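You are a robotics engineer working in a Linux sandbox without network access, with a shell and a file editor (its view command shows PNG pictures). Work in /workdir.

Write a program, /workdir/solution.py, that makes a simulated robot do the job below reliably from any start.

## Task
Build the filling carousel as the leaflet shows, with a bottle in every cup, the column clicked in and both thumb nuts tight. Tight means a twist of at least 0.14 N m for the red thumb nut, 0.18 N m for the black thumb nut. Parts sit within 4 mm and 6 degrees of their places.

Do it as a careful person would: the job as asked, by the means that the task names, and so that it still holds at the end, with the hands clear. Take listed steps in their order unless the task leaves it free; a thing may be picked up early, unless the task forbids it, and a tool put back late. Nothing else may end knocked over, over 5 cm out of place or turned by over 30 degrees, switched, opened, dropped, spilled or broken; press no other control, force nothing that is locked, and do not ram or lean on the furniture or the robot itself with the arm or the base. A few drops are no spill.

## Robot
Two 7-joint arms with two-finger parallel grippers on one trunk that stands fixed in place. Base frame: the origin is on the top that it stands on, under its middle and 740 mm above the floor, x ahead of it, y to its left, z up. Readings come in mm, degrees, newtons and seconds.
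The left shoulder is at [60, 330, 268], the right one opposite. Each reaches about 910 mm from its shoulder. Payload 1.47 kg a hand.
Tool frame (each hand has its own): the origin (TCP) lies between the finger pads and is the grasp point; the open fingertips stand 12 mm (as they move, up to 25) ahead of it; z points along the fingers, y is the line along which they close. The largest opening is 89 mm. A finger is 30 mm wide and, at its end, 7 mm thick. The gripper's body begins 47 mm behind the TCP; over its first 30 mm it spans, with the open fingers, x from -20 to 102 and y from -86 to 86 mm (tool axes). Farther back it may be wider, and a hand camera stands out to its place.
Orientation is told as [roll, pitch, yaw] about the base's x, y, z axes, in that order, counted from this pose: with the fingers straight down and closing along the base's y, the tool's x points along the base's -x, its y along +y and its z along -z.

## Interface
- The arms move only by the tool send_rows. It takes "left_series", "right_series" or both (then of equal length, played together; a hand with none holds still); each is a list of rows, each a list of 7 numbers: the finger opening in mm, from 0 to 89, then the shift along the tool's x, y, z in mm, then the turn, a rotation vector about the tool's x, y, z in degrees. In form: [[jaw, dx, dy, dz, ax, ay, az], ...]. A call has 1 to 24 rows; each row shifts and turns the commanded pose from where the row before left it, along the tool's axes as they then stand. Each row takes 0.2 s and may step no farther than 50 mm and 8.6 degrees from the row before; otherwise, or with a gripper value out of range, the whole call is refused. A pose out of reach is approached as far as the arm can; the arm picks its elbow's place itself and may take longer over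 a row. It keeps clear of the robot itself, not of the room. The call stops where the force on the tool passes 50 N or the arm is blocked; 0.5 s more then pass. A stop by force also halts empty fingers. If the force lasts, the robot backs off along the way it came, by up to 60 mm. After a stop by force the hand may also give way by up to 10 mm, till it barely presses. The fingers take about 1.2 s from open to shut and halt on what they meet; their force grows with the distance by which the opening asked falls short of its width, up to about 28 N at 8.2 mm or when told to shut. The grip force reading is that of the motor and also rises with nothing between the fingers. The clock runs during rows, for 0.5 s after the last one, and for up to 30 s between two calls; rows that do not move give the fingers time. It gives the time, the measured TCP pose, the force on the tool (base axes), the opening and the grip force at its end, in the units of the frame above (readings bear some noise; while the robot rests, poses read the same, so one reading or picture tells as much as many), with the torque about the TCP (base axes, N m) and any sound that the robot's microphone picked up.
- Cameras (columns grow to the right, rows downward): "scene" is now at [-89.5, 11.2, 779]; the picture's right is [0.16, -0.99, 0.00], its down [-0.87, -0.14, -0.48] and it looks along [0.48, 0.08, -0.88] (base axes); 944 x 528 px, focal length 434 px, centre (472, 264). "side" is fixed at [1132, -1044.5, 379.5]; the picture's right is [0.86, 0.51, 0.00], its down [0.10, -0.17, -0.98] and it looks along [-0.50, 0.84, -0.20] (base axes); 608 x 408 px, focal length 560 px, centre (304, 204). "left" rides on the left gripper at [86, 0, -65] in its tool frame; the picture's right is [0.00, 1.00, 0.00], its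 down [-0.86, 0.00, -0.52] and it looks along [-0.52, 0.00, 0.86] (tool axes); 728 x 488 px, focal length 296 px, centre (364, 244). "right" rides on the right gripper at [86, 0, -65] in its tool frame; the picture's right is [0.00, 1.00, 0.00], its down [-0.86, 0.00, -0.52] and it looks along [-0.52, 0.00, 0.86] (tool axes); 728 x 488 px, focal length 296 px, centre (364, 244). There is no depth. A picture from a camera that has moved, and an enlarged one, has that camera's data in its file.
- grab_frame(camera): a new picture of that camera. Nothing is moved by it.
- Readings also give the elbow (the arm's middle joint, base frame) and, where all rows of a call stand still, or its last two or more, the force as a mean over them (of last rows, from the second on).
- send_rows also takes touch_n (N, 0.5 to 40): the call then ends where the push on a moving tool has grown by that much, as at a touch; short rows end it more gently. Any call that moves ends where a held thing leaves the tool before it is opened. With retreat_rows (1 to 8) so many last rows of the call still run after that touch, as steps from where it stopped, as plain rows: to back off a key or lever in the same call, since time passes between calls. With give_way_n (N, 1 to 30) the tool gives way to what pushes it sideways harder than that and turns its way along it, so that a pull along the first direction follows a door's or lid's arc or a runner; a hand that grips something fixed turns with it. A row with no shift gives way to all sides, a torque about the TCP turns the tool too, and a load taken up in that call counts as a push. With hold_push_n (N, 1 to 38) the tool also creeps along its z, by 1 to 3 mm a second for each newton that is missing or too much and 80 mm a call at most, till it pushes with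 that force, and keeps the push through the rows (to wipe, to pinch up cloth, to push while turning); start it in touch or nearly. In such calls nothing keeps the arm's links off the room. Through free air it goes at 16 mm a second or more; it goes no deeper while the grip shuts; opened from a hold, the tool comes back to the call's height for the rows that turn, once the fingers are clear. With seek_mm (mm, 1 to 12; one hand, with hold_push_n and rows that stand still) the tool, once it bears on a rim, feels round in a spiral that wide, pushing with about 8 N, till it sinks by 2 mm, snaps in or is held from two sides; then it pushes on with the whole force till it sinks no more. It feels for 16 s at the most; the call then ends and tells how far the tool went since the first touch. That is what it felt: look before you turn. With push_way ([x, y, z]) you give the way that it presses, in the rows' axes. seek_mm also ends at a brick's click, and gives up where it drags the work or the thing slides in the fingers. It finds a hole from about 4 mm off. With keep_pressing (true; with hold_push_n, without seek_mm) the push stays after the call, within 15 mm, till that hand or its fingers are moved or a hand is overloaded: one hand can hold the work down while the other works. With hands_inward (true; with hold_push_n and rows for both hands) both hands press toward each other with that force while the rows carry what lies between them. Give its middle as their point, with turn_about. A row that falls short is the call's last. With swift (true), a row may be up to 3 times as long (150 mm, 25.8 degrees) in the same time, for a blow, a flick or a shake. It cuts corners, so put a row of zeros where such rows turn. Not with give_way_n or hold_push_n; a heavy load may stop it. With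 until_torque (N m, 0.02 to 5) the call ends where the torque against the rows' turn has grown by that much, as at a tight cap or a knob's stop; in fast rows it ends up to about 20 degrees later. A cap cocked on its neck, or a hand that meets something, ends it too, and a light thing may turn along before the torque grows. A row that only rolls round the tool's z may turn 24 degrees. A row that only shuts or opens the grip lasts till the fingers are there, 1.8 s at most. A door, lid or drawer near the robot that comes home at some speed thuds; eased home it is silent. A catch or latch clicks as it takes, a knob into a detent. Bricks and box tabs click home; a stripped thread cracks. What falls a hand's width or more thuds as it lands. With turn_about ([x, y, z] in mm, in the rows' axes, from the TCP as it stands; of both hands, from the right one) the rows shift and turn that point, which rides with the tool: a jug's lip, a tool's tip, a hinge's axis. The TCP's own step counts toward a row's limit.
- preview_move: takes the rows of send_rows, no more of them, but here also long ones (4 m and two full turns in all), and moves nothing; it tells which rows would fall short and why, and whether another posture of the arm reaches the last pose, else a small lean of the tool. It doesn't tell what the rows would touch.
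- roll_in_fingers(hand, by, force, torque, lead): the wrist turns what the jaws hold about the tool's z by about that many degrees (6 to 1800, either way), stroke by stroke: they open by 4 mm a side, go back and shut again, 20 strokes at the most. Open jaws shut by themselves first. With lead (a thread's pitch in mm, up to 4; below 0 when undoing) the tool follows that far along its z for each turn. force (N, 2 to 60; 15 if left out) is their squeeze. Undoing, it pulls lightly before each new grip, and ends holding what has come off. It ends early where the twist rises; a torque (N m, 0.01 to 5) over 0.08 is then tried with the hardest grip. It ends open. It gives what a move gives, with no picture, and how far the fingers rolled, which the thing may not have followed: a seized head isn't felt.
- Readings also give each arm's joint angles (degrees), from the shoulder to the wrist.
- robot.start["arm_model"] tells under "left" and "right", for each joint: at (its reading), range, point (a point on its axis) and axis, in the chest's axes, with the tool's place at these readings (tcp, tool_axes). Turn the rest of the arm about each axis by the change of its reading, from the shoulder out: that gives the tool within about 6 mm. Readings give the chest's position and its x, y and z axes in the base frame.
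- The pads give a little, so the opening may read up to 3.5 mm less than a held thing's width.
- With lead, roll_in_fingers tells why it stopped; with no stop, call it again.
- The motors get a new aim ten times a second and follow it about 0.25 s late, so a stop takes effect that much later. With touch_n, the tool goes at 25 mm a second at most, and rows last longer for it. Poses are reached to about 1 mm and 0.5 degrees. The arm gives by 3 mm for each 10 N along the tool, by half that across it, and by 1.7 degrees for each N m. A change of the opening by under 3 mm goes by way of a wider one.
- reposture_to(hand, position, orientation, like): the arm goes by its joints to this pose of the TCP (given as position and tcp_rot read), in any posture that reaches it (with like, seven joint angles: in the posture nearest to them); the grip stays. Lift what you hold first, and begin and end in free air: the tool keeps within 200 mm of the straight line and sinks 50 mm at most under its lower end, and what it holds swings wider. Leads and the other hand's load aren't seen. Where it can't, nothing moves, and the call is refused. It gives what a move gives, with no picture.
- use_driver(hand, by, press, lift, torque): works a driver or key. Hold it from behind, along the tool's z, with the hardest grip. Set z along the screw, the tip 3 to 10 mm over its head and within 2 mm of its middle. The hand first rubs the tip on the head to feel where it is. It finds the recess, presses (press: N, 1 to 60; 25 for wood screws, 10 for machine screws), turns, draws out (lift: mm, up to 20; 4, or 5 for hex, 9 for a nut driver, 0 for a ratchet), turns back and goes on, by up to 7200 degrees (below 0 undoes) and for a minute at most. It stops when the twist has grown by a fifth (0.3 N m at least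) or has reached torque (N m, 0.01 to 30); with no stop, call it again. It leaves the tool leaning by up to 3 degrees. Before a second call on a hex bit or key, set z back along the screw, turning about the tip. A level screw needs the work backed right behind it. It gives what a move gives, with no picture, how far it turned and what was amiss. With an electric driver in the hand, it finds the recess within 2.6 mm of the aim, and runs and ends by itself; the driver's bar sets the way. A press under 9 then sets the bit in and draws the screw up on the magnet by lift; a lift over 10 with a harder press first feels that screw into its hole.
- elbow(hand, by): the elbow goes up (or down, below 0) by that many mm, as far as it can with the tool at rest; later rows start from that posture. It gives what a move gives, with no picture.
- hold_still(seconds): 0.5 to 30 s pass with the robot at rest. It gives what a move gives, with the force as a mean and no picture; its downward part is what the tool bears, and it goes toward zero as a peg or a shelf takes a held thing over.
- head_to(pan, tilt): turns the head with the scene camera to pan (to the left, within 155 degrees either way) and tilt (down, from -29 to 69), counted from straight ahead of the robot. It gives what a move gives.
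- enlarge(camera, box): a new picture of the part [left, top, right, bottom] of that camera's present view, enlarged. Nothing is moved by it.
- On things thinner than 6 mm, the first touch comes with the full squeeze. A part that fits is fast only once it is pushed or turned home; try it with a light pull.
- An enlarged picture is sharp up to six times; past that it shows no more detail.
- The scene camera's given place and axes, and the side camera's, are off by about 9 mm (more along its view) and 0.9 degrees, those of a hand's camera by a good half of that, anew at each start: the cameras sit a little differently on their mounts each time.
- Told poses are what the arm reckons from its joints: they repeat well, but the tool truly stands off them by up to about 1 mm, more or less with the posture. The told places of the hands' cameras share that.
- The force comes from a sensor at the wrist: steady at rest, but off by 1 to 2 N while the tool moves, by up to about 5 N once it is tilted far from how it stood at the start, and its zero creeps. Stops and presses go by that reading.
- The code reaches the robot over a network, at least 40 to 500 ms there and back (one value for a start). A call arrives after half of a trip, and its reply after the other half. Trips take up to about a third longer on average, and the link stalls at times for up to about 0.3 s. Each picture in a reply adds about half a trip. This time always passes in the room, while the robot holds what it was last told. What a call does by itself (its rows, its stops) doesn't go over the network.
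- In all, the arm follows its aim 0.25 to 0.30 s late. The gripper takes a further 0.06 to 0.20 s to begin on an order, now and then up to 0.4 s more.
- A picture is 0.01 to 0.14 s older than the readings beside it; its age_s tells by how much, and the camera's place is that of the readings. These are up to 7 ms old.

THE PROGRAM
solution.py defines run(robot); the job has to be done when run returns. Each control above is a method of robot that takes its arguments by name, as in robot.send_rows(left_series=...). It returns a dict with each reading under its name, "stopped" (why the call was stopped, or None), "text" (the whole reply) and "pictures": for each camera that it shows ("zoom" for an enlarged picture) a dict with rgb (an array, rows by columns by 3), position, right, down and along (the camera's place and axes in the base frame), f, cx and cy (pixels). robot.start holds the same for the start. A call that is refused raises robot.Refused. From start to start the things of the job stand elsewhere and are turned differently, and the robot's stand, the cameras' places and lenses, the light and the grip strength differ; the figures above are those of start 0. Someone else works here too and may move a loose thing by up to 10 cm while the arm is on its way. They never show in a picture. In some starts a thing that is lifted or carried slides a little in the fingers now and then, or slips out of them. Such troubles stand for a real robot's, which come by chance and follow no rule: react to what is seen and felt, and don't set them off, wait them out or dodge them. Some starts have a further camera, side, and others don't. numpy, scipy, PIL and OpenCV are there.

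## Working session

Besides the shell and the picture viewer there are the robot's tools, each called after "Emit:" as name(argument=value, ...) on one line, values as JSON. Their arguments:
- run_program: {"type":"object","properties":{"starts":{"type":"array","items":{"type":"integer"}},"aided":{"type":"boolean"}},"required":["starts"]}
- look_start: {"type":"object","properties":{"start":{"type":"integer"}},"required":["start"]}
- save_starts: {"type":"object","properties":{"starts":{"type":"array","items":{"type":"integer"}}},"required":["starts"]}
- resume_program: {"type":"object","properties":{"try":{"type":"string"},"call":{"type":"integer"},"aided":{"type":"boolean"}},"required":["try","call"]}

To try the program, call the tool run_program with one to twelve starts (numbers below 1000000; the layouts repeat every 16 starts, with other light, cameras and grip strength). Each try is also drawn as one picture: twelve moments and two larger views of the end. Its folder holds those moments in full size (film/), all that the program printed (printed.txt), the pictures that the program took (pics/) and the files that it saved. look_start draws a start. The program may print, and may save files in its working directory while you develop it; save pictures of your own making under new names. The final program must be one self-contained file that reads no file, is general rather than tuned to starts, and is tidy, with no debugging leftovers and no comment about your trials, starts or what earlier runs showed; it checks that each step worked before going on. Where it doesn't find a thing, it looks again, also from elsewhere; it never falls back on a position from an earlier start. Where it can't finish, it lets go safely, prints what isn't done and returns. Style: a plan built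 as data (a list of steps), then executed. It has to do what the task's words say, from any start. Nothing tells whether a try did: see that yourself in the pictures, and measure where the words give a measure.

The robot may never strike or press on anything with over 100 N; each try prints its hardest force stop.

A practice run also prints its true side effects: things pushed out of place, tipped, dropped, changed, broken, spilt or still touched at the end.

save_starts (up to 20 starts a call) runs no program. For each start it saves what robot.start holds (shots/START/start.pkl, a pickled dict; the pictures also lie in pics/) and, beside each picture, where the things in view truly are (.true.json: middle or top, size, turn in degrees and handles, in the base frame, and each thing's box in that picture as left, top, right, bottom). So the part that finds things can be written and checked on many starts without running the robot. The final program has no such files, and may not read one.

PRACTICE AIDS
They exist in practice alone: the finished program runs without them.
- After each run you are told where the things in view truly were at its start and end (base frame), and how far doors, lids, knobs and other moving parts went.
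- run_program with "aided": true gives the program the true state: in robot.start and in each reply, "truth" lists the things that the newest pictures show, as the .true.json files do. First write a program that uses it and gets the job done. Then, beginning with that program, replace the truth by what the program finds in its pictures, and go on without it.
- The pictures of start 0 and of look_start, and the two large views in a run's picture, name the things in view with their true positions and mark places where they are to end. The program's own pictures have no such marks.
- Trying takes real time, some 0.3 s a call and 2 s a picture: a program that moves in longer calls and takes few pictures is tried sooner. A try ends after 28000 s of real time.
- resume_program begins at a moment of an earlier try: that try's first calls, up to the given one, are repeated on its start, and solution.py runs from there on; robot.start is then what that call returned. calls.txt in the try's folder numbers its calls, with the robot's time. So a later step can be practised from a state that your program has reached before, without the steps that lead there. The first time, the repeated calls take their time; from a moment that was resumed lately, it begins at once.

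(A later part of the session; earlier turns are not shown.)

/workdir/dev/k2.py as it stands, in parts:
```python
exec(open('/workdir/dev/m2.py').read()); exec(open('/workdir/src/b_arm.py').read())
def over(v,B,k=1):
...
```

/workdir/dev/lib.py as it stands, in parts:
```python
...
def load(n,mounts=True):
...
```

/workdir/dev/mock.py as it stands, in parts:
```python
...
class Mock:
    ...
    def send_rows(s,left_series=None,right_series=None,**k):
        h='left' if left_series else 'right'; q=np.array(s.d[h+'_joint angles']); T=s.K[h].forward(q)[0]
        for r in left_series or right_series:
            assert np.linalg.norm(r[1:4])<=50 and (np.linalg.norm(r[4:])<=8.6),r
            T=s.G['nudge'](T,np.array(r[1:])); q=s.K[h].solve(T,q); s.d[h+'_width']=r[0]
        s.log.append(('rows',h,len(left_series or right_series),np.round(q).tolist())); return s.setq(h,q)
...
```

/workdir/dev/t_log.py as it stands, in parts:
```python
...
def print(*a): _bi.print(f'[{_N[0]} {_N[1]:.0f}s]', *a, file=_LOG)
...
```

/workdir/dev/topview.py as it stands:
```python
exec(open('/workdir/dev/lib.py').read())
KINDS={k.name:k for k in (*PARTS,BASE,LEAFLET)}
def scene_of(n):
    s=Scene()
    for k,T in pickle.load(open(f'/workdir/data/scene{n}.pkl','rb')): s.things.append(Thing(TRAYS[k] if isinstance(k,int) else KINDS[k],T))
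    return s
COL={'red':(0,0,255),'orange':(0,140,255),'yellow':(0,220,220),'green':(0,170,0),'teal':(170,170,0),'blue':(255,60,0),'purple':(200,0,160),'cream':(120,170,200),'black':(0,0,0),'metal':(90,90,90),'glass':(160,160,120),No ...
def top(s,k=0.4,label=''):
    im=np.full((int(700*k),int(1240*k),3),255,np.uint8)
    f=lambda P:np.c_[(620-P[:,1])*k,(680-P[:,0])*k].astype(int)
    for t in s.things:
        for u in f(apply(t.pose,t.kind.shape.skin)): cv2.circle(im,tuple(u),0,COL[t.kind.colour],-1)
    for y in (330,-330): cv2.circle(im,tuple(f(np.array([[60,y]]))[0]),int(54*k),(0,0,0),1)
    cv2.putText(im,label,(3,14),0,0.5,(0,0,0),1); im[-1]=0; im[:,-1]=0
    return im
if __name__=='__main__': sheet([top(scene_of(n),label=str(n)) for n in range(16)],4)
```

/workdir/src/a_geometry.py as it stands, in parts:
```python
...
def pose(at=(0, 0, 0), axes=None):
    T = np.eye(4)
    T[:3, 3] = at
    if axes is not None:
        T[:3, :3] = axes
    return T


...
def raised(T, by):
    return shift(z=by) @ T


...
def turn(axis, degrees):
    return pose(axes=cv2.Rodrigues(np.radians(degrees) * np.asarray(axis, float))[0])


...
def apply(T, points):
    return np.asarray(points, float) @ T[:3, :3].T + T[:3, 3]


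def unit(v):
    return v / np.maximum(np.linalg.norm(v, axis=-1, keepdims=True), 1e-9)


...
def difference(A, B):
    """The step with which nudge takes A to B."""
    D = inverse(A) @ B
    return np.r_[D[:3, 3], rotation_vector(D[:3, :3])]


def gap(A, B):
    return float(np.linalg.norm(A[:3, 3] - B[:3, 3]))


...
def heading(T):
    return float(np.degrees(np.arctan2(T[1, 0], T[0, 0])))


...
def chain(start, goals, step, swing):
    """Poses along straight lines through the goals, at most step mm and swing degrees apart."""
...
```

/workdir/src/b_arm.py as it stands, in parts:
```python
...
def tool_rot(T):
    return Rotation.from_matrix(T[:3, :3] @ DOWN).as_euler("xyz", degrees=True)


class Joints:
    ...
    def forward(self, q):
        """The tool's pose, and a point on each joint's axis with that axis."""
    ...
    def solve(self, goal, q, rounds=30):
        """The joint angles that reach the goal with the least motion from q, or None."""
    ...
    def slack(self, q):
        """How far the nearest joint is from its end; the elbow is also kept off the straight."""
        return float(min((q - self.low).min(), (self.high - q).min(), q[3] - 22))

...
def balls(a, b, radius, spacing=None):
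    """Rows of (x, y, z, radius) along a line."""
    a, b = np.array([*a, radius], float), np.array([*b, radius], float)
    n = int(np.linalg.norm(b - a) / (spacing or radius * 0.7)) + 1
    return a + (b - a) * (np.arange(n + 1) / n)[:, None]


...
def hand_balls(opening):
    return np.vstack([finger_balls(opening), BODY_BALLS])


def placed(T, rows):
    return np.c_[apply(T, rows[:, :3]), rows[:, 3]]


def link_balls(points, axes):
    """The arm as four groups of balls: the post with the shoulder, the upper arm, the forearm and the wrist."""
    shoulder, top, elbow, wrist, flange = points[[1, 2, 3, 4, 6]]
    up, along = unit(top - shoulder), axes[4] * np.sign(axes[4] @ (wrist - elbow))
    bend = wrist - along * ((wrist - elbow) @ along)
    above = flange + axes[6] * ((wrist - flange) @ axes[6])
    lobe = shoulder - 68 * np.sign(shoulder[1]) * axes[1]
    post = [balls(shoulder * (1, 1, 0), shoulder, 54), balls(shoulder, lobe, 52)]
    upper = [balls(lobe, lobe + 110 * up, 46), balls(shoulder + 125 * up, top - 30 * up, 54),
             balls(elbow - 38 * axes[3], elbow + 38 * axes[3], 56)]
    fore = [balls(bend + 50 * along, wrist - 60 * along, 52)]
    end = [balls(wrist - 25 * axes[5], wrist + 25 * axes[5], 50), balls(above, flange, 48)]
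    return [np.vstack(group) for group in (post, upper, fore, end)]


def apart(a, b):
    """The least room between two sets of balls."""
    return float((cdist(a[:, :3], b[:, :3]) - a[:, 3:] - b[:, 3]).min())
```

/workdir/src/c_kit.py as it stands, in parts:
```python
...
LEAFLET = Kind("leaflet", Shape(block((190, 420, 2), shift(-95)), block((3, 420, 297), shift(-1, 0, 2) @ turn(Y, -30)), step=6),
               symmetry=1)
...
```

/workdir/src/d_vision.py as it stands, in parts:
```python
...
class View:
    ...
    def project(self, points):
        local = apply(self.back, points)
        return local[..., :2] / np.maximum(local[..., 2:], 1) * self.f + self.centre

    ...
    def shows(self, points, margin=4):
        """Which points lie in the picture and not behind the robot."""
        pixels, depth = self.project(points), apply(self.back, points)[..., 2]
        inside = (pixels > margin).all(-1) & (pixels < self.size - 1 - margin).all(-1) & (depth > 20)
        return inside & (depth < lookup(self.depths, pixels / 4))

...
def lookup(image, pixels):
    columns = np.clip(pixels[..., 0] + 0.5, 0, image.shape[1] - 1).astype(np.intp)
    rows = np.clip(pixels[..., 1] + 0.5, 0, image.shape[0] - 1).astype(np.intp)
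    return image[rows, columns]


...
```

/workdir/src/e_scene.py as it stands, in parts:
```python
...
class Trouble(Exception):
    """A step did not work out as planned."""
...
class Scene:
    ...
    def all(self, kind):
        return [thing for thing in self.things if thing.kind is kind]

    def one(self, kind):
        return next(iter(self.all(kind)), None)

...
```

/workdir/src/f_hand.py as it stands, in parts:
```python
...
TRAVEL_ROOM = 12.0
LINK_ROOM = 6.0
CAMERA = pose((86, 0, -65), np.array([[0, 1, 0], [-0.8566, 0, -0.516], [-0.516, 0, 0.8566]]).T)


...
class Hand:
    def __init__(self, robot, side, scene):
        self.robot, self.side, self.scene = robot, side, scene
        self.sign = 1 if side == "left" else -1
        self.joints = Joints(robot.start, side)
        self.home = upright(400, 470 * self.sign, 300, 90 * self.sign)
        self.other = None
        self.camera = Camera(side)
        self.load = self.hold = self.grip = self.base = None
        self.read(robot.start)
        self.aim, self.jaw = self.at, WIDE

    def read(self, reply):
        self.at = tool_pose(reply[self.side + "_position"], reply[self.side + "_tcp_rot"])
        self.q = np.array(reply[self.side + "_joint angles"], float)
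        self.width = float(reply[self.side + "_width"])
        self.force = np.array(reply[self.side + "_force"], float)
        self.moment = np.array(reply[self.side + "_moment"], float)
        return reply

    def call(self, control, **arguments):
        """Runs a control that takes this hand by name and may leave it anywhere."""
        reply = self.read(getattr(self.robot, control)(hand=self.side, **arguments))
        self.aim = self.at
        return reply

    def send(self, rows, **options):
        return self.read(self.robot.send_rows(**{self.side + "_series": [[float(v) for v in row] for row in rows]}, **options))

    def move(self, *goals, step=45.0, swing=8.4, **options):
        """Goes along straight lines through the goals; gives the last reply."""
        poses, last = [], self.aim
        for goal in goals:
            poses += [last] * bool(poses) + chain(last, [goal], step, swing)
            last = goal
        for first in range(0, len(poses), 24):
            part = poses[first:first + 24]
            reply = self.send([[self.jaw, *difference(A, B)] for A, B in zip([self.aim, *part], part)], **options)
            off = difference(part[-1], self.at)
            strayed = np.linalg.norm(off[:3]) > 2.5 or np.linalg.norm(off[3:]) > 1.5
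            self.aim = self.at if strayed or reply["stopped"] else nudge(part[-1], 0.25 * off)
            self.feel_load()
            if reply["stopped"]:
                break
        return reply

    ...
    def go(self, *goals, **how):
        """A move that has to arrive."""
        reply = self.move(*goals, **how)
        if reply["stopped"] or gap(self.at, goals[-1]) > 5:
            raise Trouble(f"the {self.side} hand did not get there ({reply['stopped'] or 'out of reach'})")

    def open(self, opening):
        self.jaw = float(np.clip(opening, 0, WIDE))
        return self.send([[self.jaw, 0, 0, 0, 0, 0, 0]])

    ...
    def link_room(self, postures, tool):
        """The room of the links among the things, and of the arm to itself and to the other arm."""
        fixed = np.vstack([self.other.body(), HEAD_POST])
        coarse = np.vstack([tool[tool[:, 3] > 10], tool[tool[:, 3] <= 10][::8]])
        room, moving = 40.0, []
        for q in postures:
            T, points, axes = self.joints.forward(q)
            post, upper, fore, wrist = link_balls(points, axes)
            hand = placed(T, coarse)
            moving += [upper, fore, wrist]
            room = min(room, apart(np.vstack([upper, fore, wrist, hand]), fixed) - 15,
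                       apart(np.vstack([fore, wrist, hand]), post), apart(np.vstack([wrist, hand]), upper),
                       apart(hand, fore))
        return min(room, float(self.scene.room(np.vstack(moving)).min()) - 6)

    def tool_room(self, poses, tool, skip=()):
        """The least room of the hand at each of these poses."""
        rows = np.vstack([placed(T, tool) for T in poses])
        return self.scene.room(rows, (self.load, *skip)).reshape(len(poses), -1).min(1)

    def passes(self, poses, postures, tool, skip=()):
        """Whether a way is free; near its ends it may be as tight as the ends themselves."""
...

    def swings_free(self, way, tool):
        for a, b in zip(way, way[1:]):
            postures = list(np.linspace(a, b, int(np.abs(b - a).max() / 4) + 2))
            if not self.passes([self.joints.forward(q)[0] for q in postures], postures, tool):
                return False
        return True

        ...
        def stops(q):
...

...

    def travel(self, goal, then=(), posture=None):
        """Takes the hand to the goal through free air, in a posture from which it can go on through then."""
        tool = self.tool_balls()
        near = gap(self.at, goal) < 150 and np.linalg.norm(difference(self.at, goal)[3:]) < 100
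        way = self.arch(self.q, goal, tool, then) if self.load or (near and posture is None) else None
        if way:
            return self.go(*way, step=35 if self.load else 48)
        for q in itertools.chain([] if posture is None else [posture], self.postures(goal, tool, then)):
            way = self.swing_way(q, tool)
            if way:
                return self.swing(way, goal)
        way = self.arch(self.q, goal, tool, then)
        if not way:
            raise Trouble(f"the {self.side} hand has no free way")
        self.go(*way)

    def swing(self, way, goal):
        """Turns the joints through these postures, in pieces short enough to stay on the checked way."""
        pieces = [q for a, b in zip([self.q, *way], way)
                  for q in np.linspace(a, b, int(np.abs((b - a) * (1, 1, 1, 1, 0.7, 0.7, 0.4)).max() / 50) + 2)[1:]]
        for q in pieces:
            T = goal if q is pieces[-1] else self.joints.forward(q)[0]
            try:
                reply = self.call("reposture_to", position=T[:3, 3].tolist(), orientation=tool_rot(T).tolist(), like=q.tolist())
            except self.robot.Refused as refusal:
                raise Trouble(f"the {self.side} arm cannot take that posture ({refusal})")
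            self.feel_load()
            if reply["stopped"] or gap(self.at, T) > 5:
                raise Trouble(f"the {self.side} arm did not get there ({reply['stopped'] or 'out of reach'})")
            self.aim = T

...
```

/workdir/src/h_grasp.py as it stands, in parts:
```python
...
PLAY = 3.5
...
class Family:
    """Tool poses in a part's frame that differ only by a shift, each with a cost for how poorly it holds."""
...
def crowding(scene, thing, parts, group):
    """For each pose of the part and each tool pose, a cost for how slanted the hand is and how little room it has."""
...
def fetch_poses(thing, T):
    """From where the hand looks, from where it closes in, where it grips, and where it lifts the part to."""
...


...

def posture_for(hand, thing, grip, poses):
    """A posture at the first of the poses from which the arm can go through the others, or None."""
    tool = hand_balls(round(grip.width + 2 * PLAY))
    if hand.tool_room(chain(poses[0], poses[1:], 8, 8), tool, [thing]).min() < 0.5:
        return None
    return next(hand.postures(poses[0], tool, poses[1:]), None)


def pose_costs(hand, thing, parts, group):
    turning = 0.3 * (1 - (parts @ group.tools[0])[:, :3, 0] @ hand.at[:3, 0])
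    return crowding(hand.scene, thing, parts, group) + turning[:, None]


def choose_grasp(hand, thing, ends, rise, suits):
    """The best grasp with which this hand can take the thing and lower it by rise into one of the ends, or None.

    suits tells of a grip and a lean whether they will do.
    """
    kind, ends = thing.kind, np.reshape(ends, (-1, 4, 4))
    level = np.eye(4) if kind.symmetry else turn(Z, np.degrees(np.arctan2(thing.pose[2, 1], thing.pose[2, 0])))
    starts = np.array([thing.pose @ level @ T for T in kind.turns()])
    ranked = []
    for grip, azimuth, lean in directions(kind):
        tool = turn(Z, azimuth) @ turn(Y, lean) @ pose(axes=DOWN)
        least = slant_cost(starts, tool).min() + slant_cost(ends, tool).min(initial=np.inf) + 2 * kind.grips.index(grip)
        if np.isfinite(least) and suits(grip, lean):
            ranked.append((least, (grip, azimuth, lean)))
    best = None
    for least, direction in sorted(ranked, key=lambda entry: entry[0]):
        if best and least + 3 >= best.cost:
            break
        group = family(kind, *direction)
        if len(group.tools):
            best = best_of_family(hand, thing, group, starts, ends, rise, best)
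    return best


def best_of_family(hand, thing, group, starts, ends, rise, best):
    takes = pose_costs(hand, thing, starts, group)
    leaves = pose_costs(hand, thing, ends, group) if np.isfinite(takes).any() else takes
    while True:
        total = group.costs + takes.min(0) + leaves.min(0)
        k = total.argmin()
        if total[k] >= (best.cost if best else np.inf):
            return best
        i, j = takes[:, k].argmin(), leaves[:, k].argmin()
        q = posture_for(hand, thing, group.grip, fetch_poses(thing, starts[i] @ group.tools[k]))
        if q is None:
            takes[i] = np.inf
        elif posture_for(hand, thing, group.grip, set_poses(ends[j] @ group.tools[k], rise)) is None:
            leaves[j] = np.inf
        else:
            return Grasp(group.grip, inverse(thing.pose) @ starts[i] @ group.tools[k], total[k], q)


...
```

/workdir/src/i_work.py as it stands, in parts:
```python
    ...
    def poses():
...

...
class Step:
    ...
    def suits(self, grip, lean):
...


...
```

View /workdir/v/a.png

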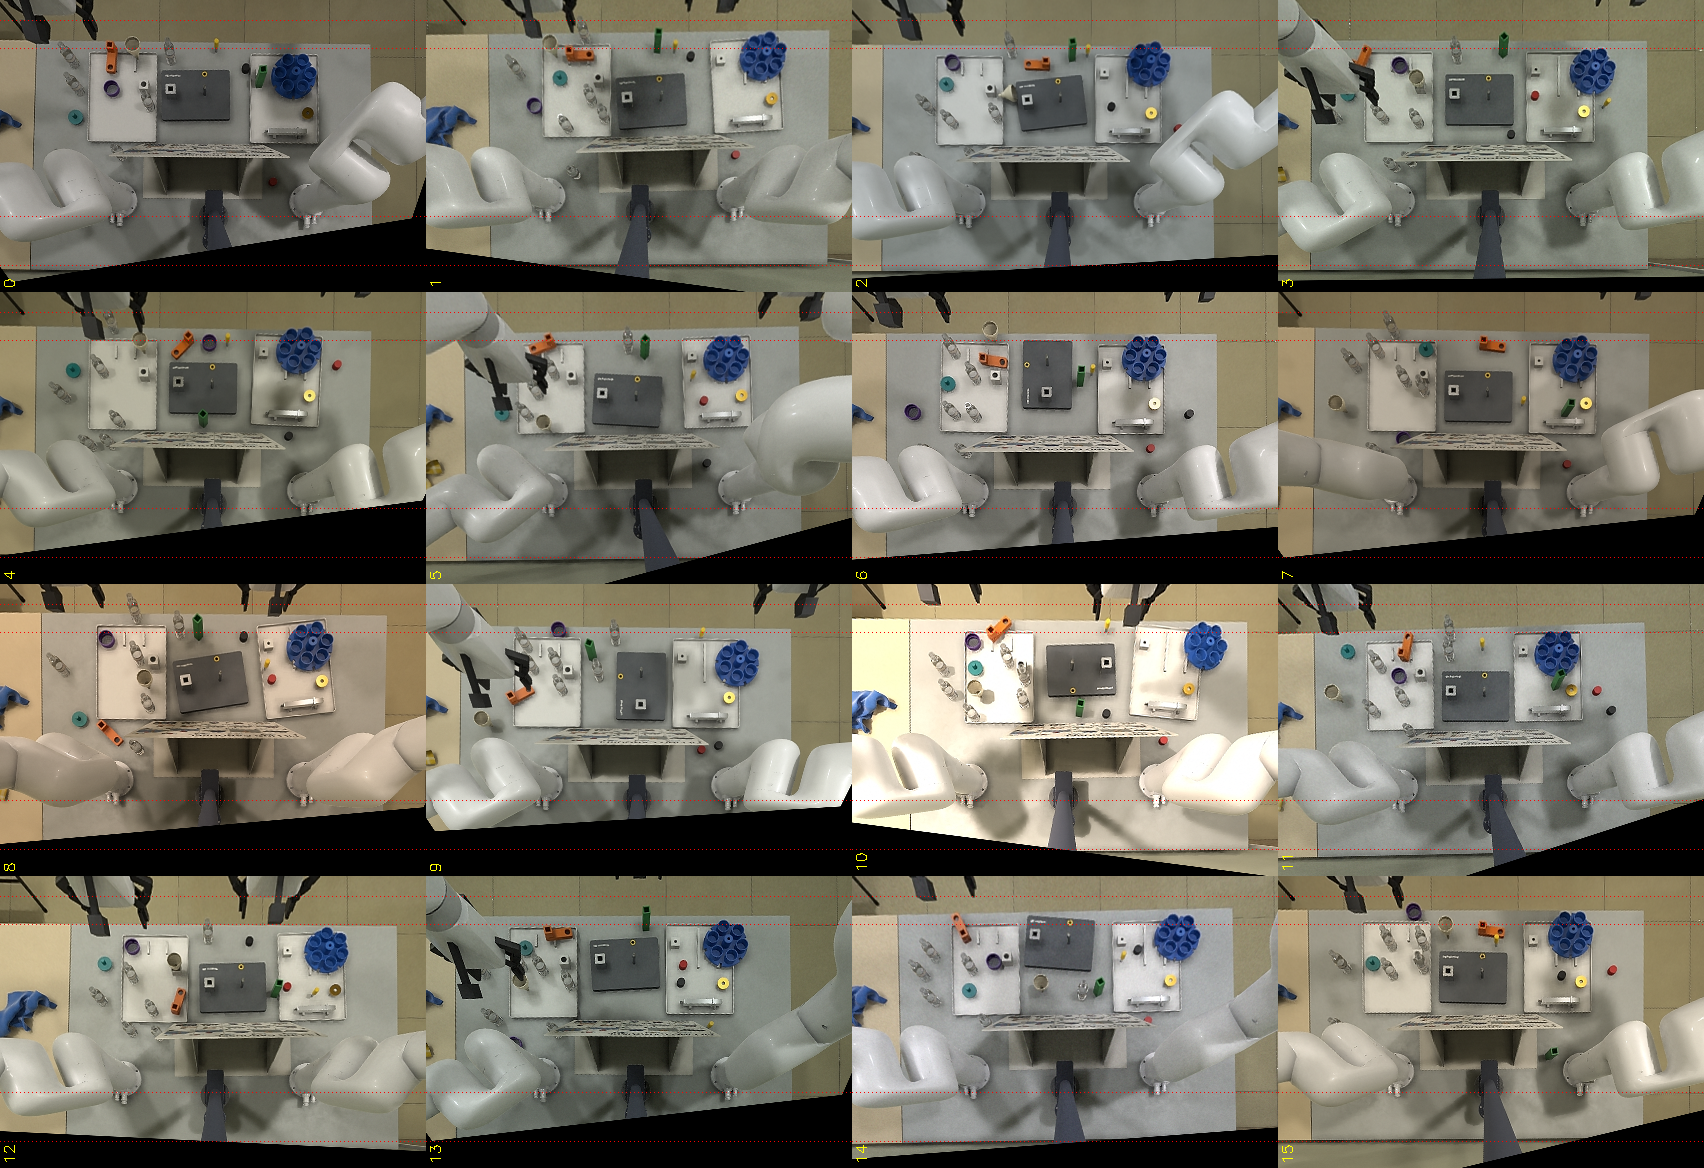

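```bash
cd /workdir; cat > /tmp/a.py <<'EOF'
exec(open('/workdir/dev/topview.py').read().split("if __name__")[0])
for n in range(16):
    vs,d=load(n); L=scene_of(n).one(LEAFLET).pose; out=[]
    for lo,hi in ((560,700),(-260,-100)):
        xs=np.arange(lo,hi,1.0); sc=np.zeros(len(xs)); cnt=np.zeros(len(xs)); best=None
        for yaw in np.arange(-3,3.1,0.5):
          sc[:]=0; cnt[:]=0
          for v in vs:
            if v.side=='scene': continue
            P=np.stack([*np.meshgrid(xs,np.arange(-450,450,10.),indexing='ij'),np.zeros((len(xs),90))],-1); P=apply(turn(Z,yaw),P)
            u=v.project(P); al=unit(v.project(P+Y)-u)@(1,1j); ok=v.shows(P)
            sc+=((lookup(v.field,u)*-np.conj(al)**2).real*ok).sum(1); cnt+=ok.sum(1)
          s=sc/(cnt+20); k=s.argmax()
          if best is None or s[k]>best[0]: best=(round(s[k],2),xs[k],yaw,cnt[k])
        out.append(best)
    print(n,'leaflet',L[:2,3].round(),round(heading(L),1),'front',*out[0],'back',*out[1],'| front-leaflet',round(out[0][1]-L[0,3]),'depth',out[0][1]-out[1][1])
EOF
OMP_NUM_THREADS=1 python3 /tmp/a.py; grep -l -i "blocked\|force" runs/00*/printed.txt | head
```

```text
0 leaflet [258.  39.] -0.5 front 0.71 634.0 0.0 985.0 back 0.47 -223.0 0.5 190.0 | front-leaflet 376 depth 857.0
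1 leaflet [265. -61.] 1.2 front 0.68 634.0 0.0 951.0 back 0.36 -187.0 0.0 193.0 | front-leaflet 369 depth 821.0
2 leaflet [260.  52.] -0.1 front 0.7 635.0 0.0 953.0 back 0.42 -227.0 0.0 183.0 | front-leaflet 375 depth 862.0
3 leaflet [257.  15.] 0.1 front 0.8 634.0 0.0 942.0 back 0.3 -249.0 -3.0 193.0 | front-leaflet 377 depth 883.0
4 leaflet [258.  36.] -0.0 front 0.52 633.0 0.0 944.0 back 0.4 -238.0 -0.5 197.0 | front-leaflet 375 depth 871.0
5 leaflet [255.  35.] 0.3 front 0.8 634.0 0.0 951.0 back 0.26 -260.0 2.0 181.0 | front-leaflet 379 depth 894.0
6 leaflet [261.  38.] 0.1 front 0.8 635.0 0.0 945.0 back 0.32 -259.0 -0.5 186.0 | front-leaflet 374 depth 894.0
7 leaflet [261.  37.] -0.2 front 0.81 635.0 0.0 922.0 back 0.31 -223.0 2.0 197.0 | front-leaflet 374 depth 858.0
8 leaflet [259. -12.] 0.1 front 0.76 634.0 0.0 952.0 back 0.39 -234.0 0.0 191.0 | front-leaflet 375 depth 868.0
9 leaflet [260.  36.] -0.1 front 0.77 634.0 0.0 954.0 back 0.35 -247.0 -0.5 180.0 | front-leaflet 374 depth 881.0
10 leaflet [266. -61.] 1.1 front 0.81 635.0 0.0 943.0 back 0.41 -242.0 2.0 191.0 | front-leaflet 369 depth 877.0
11 leaflet [254.  30.] 0.0 front 0.74 635.0 0.0 945.0 back 0.39 -259.0 0.0 188.0 | front-leaflet 381 depth 894.0
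12 leaflet [265. -57.] 1.4 front 0.75 635.0 0.0 956.0 back 0.4 -224.0 -0.5 185.0 | front-leaflet 370 depth 859.0
13 leaflet [261.   6.] 0.8 front 0.82 634.0 0.0 940.0 back 0.5 -224.0 1.0 196.0 | front-leaflet 373 depth 858.0
14 leaflet [259. -10.] 0.1 front 0.86 634.0 0.0 947.0 back 0.4 -248.0 0.0 184.0 | front-leaflet 375 depth 882.0
15 leaflet [258.  37.] 0.8 front 0.81 635.0 0.0 945.0 back 0.37 -248.0 0.5 191.0 | front-leaflet 377 depth 883.0
runs/002_start0/printed.txt
runs/005_start0/printed.txt
runs/006_start0/printed.txt
runs/008_start0/printed.txt
```

```bash
cd /workdir; grep -n -B12 -A1 "index pin: the right hand" runs/016_start7/log.txt | cut -c1-260; sed -n '218,226p' runs/016_start7/calls.txt | cut -c1-260; grep -n -B10 -A8 "sits askew" runs/016_start7/log.txt | cut -c1-220
```

```text
59-[202 508s] == index pin [ 370. -104.   22.] t0 right cost 3.4 w16 slant 0 tip [10.8  5.1 24. ] 2cpu
60-[205 514s]      track [-0.5 -0.1 -0.  -0.   0.   0. ] 0.80 1.00
61-[207 516s]      track [-0.1  0.1  0.  -0.  -0.   0.1] 0.71 1.00
62-[209 519s]      send r touch=7 |  | F [-0.4  0.   0.3] w 36.1 at [380.3 -99.3  49.2]
63-[214 526s]      hold [ 1.3 -0.2 -1.8  0.1 -1.2  0. ] w 15.6
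64-[215 526s]      base [ 0. -0. -0.] onto [ 0. -0. -0. -0.  0. -0.]
65-[219 533s]      send r touch=6 | row 1 (right hand): TOUCH | F [-0.5  0.3  1. ] w 15.6 at [476.5  20.1  53.8]
66-[219 533s]      sink 2.9
67-[220 550s]      send r hold_=10 | the right: [-0.9, -1.5, -0.2] | F [4.7 4.9 8.4] w 15.6 at [476.1  18.9  53.3]
68-[221 552s]      send r touch=6 | row 1 (right hand): TOUCH | F [-0.1  0.5  0.2] w 15.6 at [476.2  19.2  53.4]
69-[221 552s]      sink 2.5
70-[222 569s]      send r hold_=10 | the right: [-2.0, -1.8, -0.5] | F [ 5.8 -5.4  9.8] w 15.6 at [474.4  17.5  52.6]
71:[224 573s] index pin: the right hand did not get there (out of reach)
72-[228 580s] == index pin [466.  20.  26.] t0 left cost 4.5 w16 slant 0 tip [ -0.4 -12.   24. ] 7cpu
218 530.3 s grab_frame
219 532.8 s send_rows
220 550.2 s send_rows
221 551.5 s send_rows
222 568.9 s send_rows
223 571.1 s send_rows
224 572.6 s send_rows
225 574.0 s send_rows
226 575.2 s send_rows
184-[470 1022s]      send r touch=5 | row 1 (right hand): TOUCH | F [-0.5 -0.4  0.4] w 16.1 at [392.  115.7 142.2]
185-[474 1027s]      seat [-0.1 -0.5 -2.7  0.2  0.1  0. ] 0.71 0.84
186-[474 1027s] == spacer tube [ 340. -255.   39.] t0 right cost 4.1 w24 slant 0 tip [12.  -0.  47.5] 0cpu
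187-[478 1033s]      track [-0.1 -0.1 -0.  -0.  -0.   0. ] 0.92 1.00
188-[480 1035s]      track [-0.   0.  -0.1 -0.   0.   0. ] 0.91 1.00
189-[482 1039s]      send r touch=7 |  | F [-0.4 -0.2  0.3] w 44.4 at [ 340.4 -243.4   76.5]
190-[486 1046s]      hold [-0.9  0.4  0.3 -0.   0.2 -0.1] w 23.9
191-[488 1046s]      base [-0.2 -0.4 -0.1] onto [-0.1 -0.8  1.4 -0.1 -0.  -0.5]
192-[491 1056s]      send r touch=6 |  | F [-0.4 -0.6  0.3] w 23.9 at [392.8 146.  123.2]
193-[491 1056s]      sink -3.5
194:[494 1059s] spacer tube: the spacer tube sits askew
195-[498 1067s] == spacer tube [393. 132.  82.] t0 left cost 3.9 w24 slant 14 tip [-4.   0.  49.9] 1cpu
196-[501 1073s]      track [ 1.4  0.3 -1.5 -6.9 -1.4 -0.5] 0.73 0.85
197-[502 1075s] spacer tube: the left hand did not get there (out of reach)
198-[504 1078s] == spacer tube [395. 132.  80.] t7 left cost 4.4 w24 slant 7 tip [-4.   0.  49.9] 1cpu
199-[507 1082s]      track [-0.   0.2 -0.6  0.5 -0.  -0.5] 0.75 0.85
200-[508 1083s] spacer tube: the left hand did not get there (out of reach)
201-[510 1086s] == spacer tube [395. 132.  80.] t7 left cost 4.3 w24 slant 7 tip [-4.   0.  49.9] 1cpu
202-[513 1090s]      track [-0.1  0.4 -0.5 -0.1  0.3  0.2] 0.76 0.85
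```

```bash
cd /workdir; cp -r src /tmp/src_016; python3 - <<'EOF'
import re
def sub(f,a,b,n=1):
    s=open(f).read(); assert s.count(a)>=1,(f,a); assert n==0 or s.count(a)==n,(f,a,s.count(a)); open(f,'w').write(s.replace(a,b))
B='src/b_arm.py'; F='src/f_hand.py'; G='src/g_find.py'; H='src/h_grasp.py'; I='src/i_work.py'; J='src/j_plan.py'
sub(B,'''"""The arm as four groups of balls: the post with the shoulder, the upper arm, the forearm and the wrist."""''','''"""The arm as four groups of balls: the post from its foot up, the upper arm, the forearm and the wrist."""''')
sub(B,'''    post = [balls(shoulder * (1, 1, 0), shoulder, 54), balls(shoulder, lobe, 52)]
    upper = [balls(lobe, lobe + 110 * up, 46), balls(shoulder + 125 * up, top - 30 * up, 54),
             balls(elbow - 38 * axes[3], elbow + 38 * axes[3], 56)]''','''    post = [(*shoulder[:2], -10, 64), balls((*shoulder[:2], 32), shoulder, 54)]
    upper = [balls(shoulder, lobe, 52), balls(lobe, lobe + 110 * up, 46), balls(shoulder + 125 * up, top - 30 * up, 54),
             balls(elbow - 38 * axes[3], elbow + 38 * axes[3], 56)]''')
sub(F,'''LINK_ROOM = 6.0
''','''LINK_ROOM = 6.0
POST_ROOM = 22.0  # the robot keeps its grippers this far from its posts
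''')
sub(F,'''        self.load = self.hold = self.grip = self.base = None
''','''        self.load = self.hold = self.grip = self.base = None
        self.tried = []
''')
sub(F,'''    def call(self, control, **arguments):
        """Runs a control that takes this hand by name and may leave it anywhere."""
        reply = self.read(getattr(self.robot, control)(hand=self.side, **arguments))
        self.aim = self.at
        return reply

    def send(self, rows, **options):
        return self.read(self.robot.send_rows(**{self.side + "_series": [[float(v) for v in row] for row in rows]}, **options))
''','''    def ask(self, control, **arguments):
        try:
            return getattr(self.robot, control)(**arguments)
        except self.robot.Refused as refusal:
            raise Trouble(f"{control} was refused ({refusal})")

    def call(self, control, **arguments):
        """Runs a control that takes this hand by name and may leave it anywhere."""
        reply = self.read(self.ask(control, hand=self.side, **arguments))
        self.aim = self.at
        return reply

    def series(self, poses):
        """The rows that take the hand from its aim through these poses."""
        rows = [[self.jaw, *difference(A, B).tolist()] for A, B in zip([self.aim, *poses], poses)]
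        return {self.side + "_series": rows}

    def send(self, poses, **options):
        return self.read(self.ask("send_rows", **self.series(poses), **options))

    def check_reach(self, *goals):
        if "fall short" in self.ask("preview_move", **self.series(goals))["text"]:
            raise Trouble(f"the {self.side} arm would fall short")
''')
sub(F,'''            reply = self.send([[self.jaw, *difference(A, B)] for A, B in zip([self.aim, *part], part)], **options)
''','''            reply = self.send(part, **options)
''')
sub(F,'''        reply = self.move(*goals, **how)
        if reply["stopped"] or gap(self.at, goals[-1]) > 5:
''','''        reply = self.move(*goals, **how)
        if not reply["stopped"] and 2.5 < gap(self.at, goals[-1]) < 15:
            reply = self.move(goals[-1], **how)
        if reply["stopped"] or gap(self.at, goals[-1]) > 4:
''')
sub(F,'''        return self.send([[self.jaw, 0, 0, 0, 0, 0, 0]])''','''        return self.send([self.aim])''')
sub(F,'''        room, moving = 40.0, []
''','''        gripper = tool[(tool[:, 3] > 0) & (tool[:, 0] < 30)]
        room, moving = 40.0, []
''')
sub(F,'''                       apart(hand, fore))
''','''                       apart(hand, fore), apart(placed(T, gripper), post[2:]) - POST_ROOM + LINK_ROOM)
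''')
a=open(F).read(); i=a.index('    def swings_free'); j=a.index('    def travel(')
open(F,'w').write(a[:i]+'''    def stops(self, q):
        """Runs of postures that lead from q out into the open: upward, outward, or to an upright upper arm."""
        T = self.joints.forward(q)[0]
        goals = [*(raised(T, max(height - T[2, 3], 30)) for height in (230, 330)), pose((400, 300 * self.sign, 320), T[:3, :3])]
        lifts = [v for v in (self.joints.solve(goal, q) for goal in goals) if v is not None and self.joints.slack(v) > 3]
        hub = q * (1, 0, 1, 0, 0, 0, 1) + (0, 0, 0, 100, 0, 80, 0)
        return [[], [hub], *[[v] for v in lifts], *[[v, hub] for v in lifts]]

    def swing_way(self, q, tool):
        """Postures through which the joints can turn from where they are to q."""
        @lru_cache(maxsize=None)
        def free(a, b):
            postures = list(np.linspace(a, b, int(np.abs(np.subtract(a, b)).max() / 4) + 2))
            return self.passes([self.joints.forward(q)[0] for q in postures], postures, tool)

        ways = [[self.q, *a, *b[::-1], q] for a, b in itertools.product(self.stops(self.q), self.stops(q))]
        ways.sort(key=lambda way: np.abs(np.diff(way, axis=0)).sum() + 30 * len(way))
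        return next((way[1:] for way in ways if all(free(tuple(a), tuple(b)) for a, b in zip(way, way[1:]))), None)

'''+a[j:])
sub(F,'''            try:
                reply = self.call("reposture_to", position=T[:3, 3].tolist(), orientation=tool_rot(T).tolist(), like=q.tolist())
            except self.robot.Refused as refusal:
                raise Trouble(f"the {self.side} arm cannot take that posture ({refusal})")
''','''            reply = self.call("reposture_to", position=T[:3, 3].tolist(), orientation=tool_rot(T).tolist(), like=q.tolist())
''')
# grasps
sub(H,'''def posture_for(hand, thing, grip, poses):
    """A posture at the first of the poses from which the arm can go through the others, or None."""
    tool = hand_balls(round(grip.width + 2 * PLAY))
    if hand.tool_room(chain(poses[0], poses[1:], 8, 8), tool, [thing]).min() < 0.5:
        return None
    return next(hand.postures(poses[0], tool, poses[1:]), None)


def pose_costs(hand, thing, parts, group):
    turning = 0.3 * (1 - (parts @ group.tools[0])[:, :3, 0] @ hand.at[:3, 0])
    return crowding(hand.scene, thing, parts, group) + turning[:, None]
''','''def posture_for(hand, thing, grip, poses, reach=False):
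    """A posture at the first of the poses from which the arm can go through the others, or None.

    With reach, the arm must also have a way to it from where it is.
    """
    tool = hand_balls(round(grip.width + 2 * PLAY))
    if hand.tool_room(chain(poses[0], poses[1:], 8, 8), tool, [thing]).min() < 0.5:
        return None
    postures = itertools.islice(hand.postures(poses[0], tool, poses[1:]), 3)
    return next((q for q in postures if not reach or hand.swing_way(q, tool)), None)


def pose_costs(hand, thing, parts, group):
    """The crowding, and more where the hand has to turn far or has been before in this step."""
    tools = parts @ group.tools[len(group.tools) // 2]
    costs = 0.3 * (1 - tools[:, :3, 0] @ hand.at[:3, 0])
    for T in hand.tried:
        alike = np.einsum("nij,ij->n", tools[:, :3, :3], T[:3, :3]) > 2.8
        costs += 2.5 * alike * (np.linalg.norm(tools[:, :3, 3] - T[:3, 3], axis=1) < 60)
    return crowding(hand.scene, thing, parts, group) + costs[:, None]
''')
sub(H,'''def choose_grasp(hand, thing, ends, rise, suits):
    """The best grasp with which this hand can take the thing and lower it by rise into one of the ends, or None.

    suits tells of a grip and a lean whether they will do.
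''','''def choose_grasp(hand, thing, ends, rise, suits=lambda grip, tools: True):
    """The best grasp with which this hand can take the thing and lower it by rise into one of the ends, or None.

    suits tells of a grip and tool poses in the part's frame which of them will do.
''')
sub(H,'''suits(grip, lean):''','''suits(grip, tool):''')
sub(H,'''        if len(group.tools):
            best = best_of_family(hand, thing, group, starts, ends, rise, best)
''','''        keep = np.broadcast_to(suits(group.grip, group.tools), group.costs.shape)
        if keep.any():
            best = best_of_family(hand, thing, Family(group.grip, group.tools[keep], group.costs[keep]), starts, ends, rise, best)
''')
sub(H,'''fetch_poses(thing, starts[i] @ group.tools[k]))
        if q is None''','''fetch_poses(thing, starts[i] @ group.tools[k]), reach=True)
        if q is None''')
EOF
```

```text
(no output)
```

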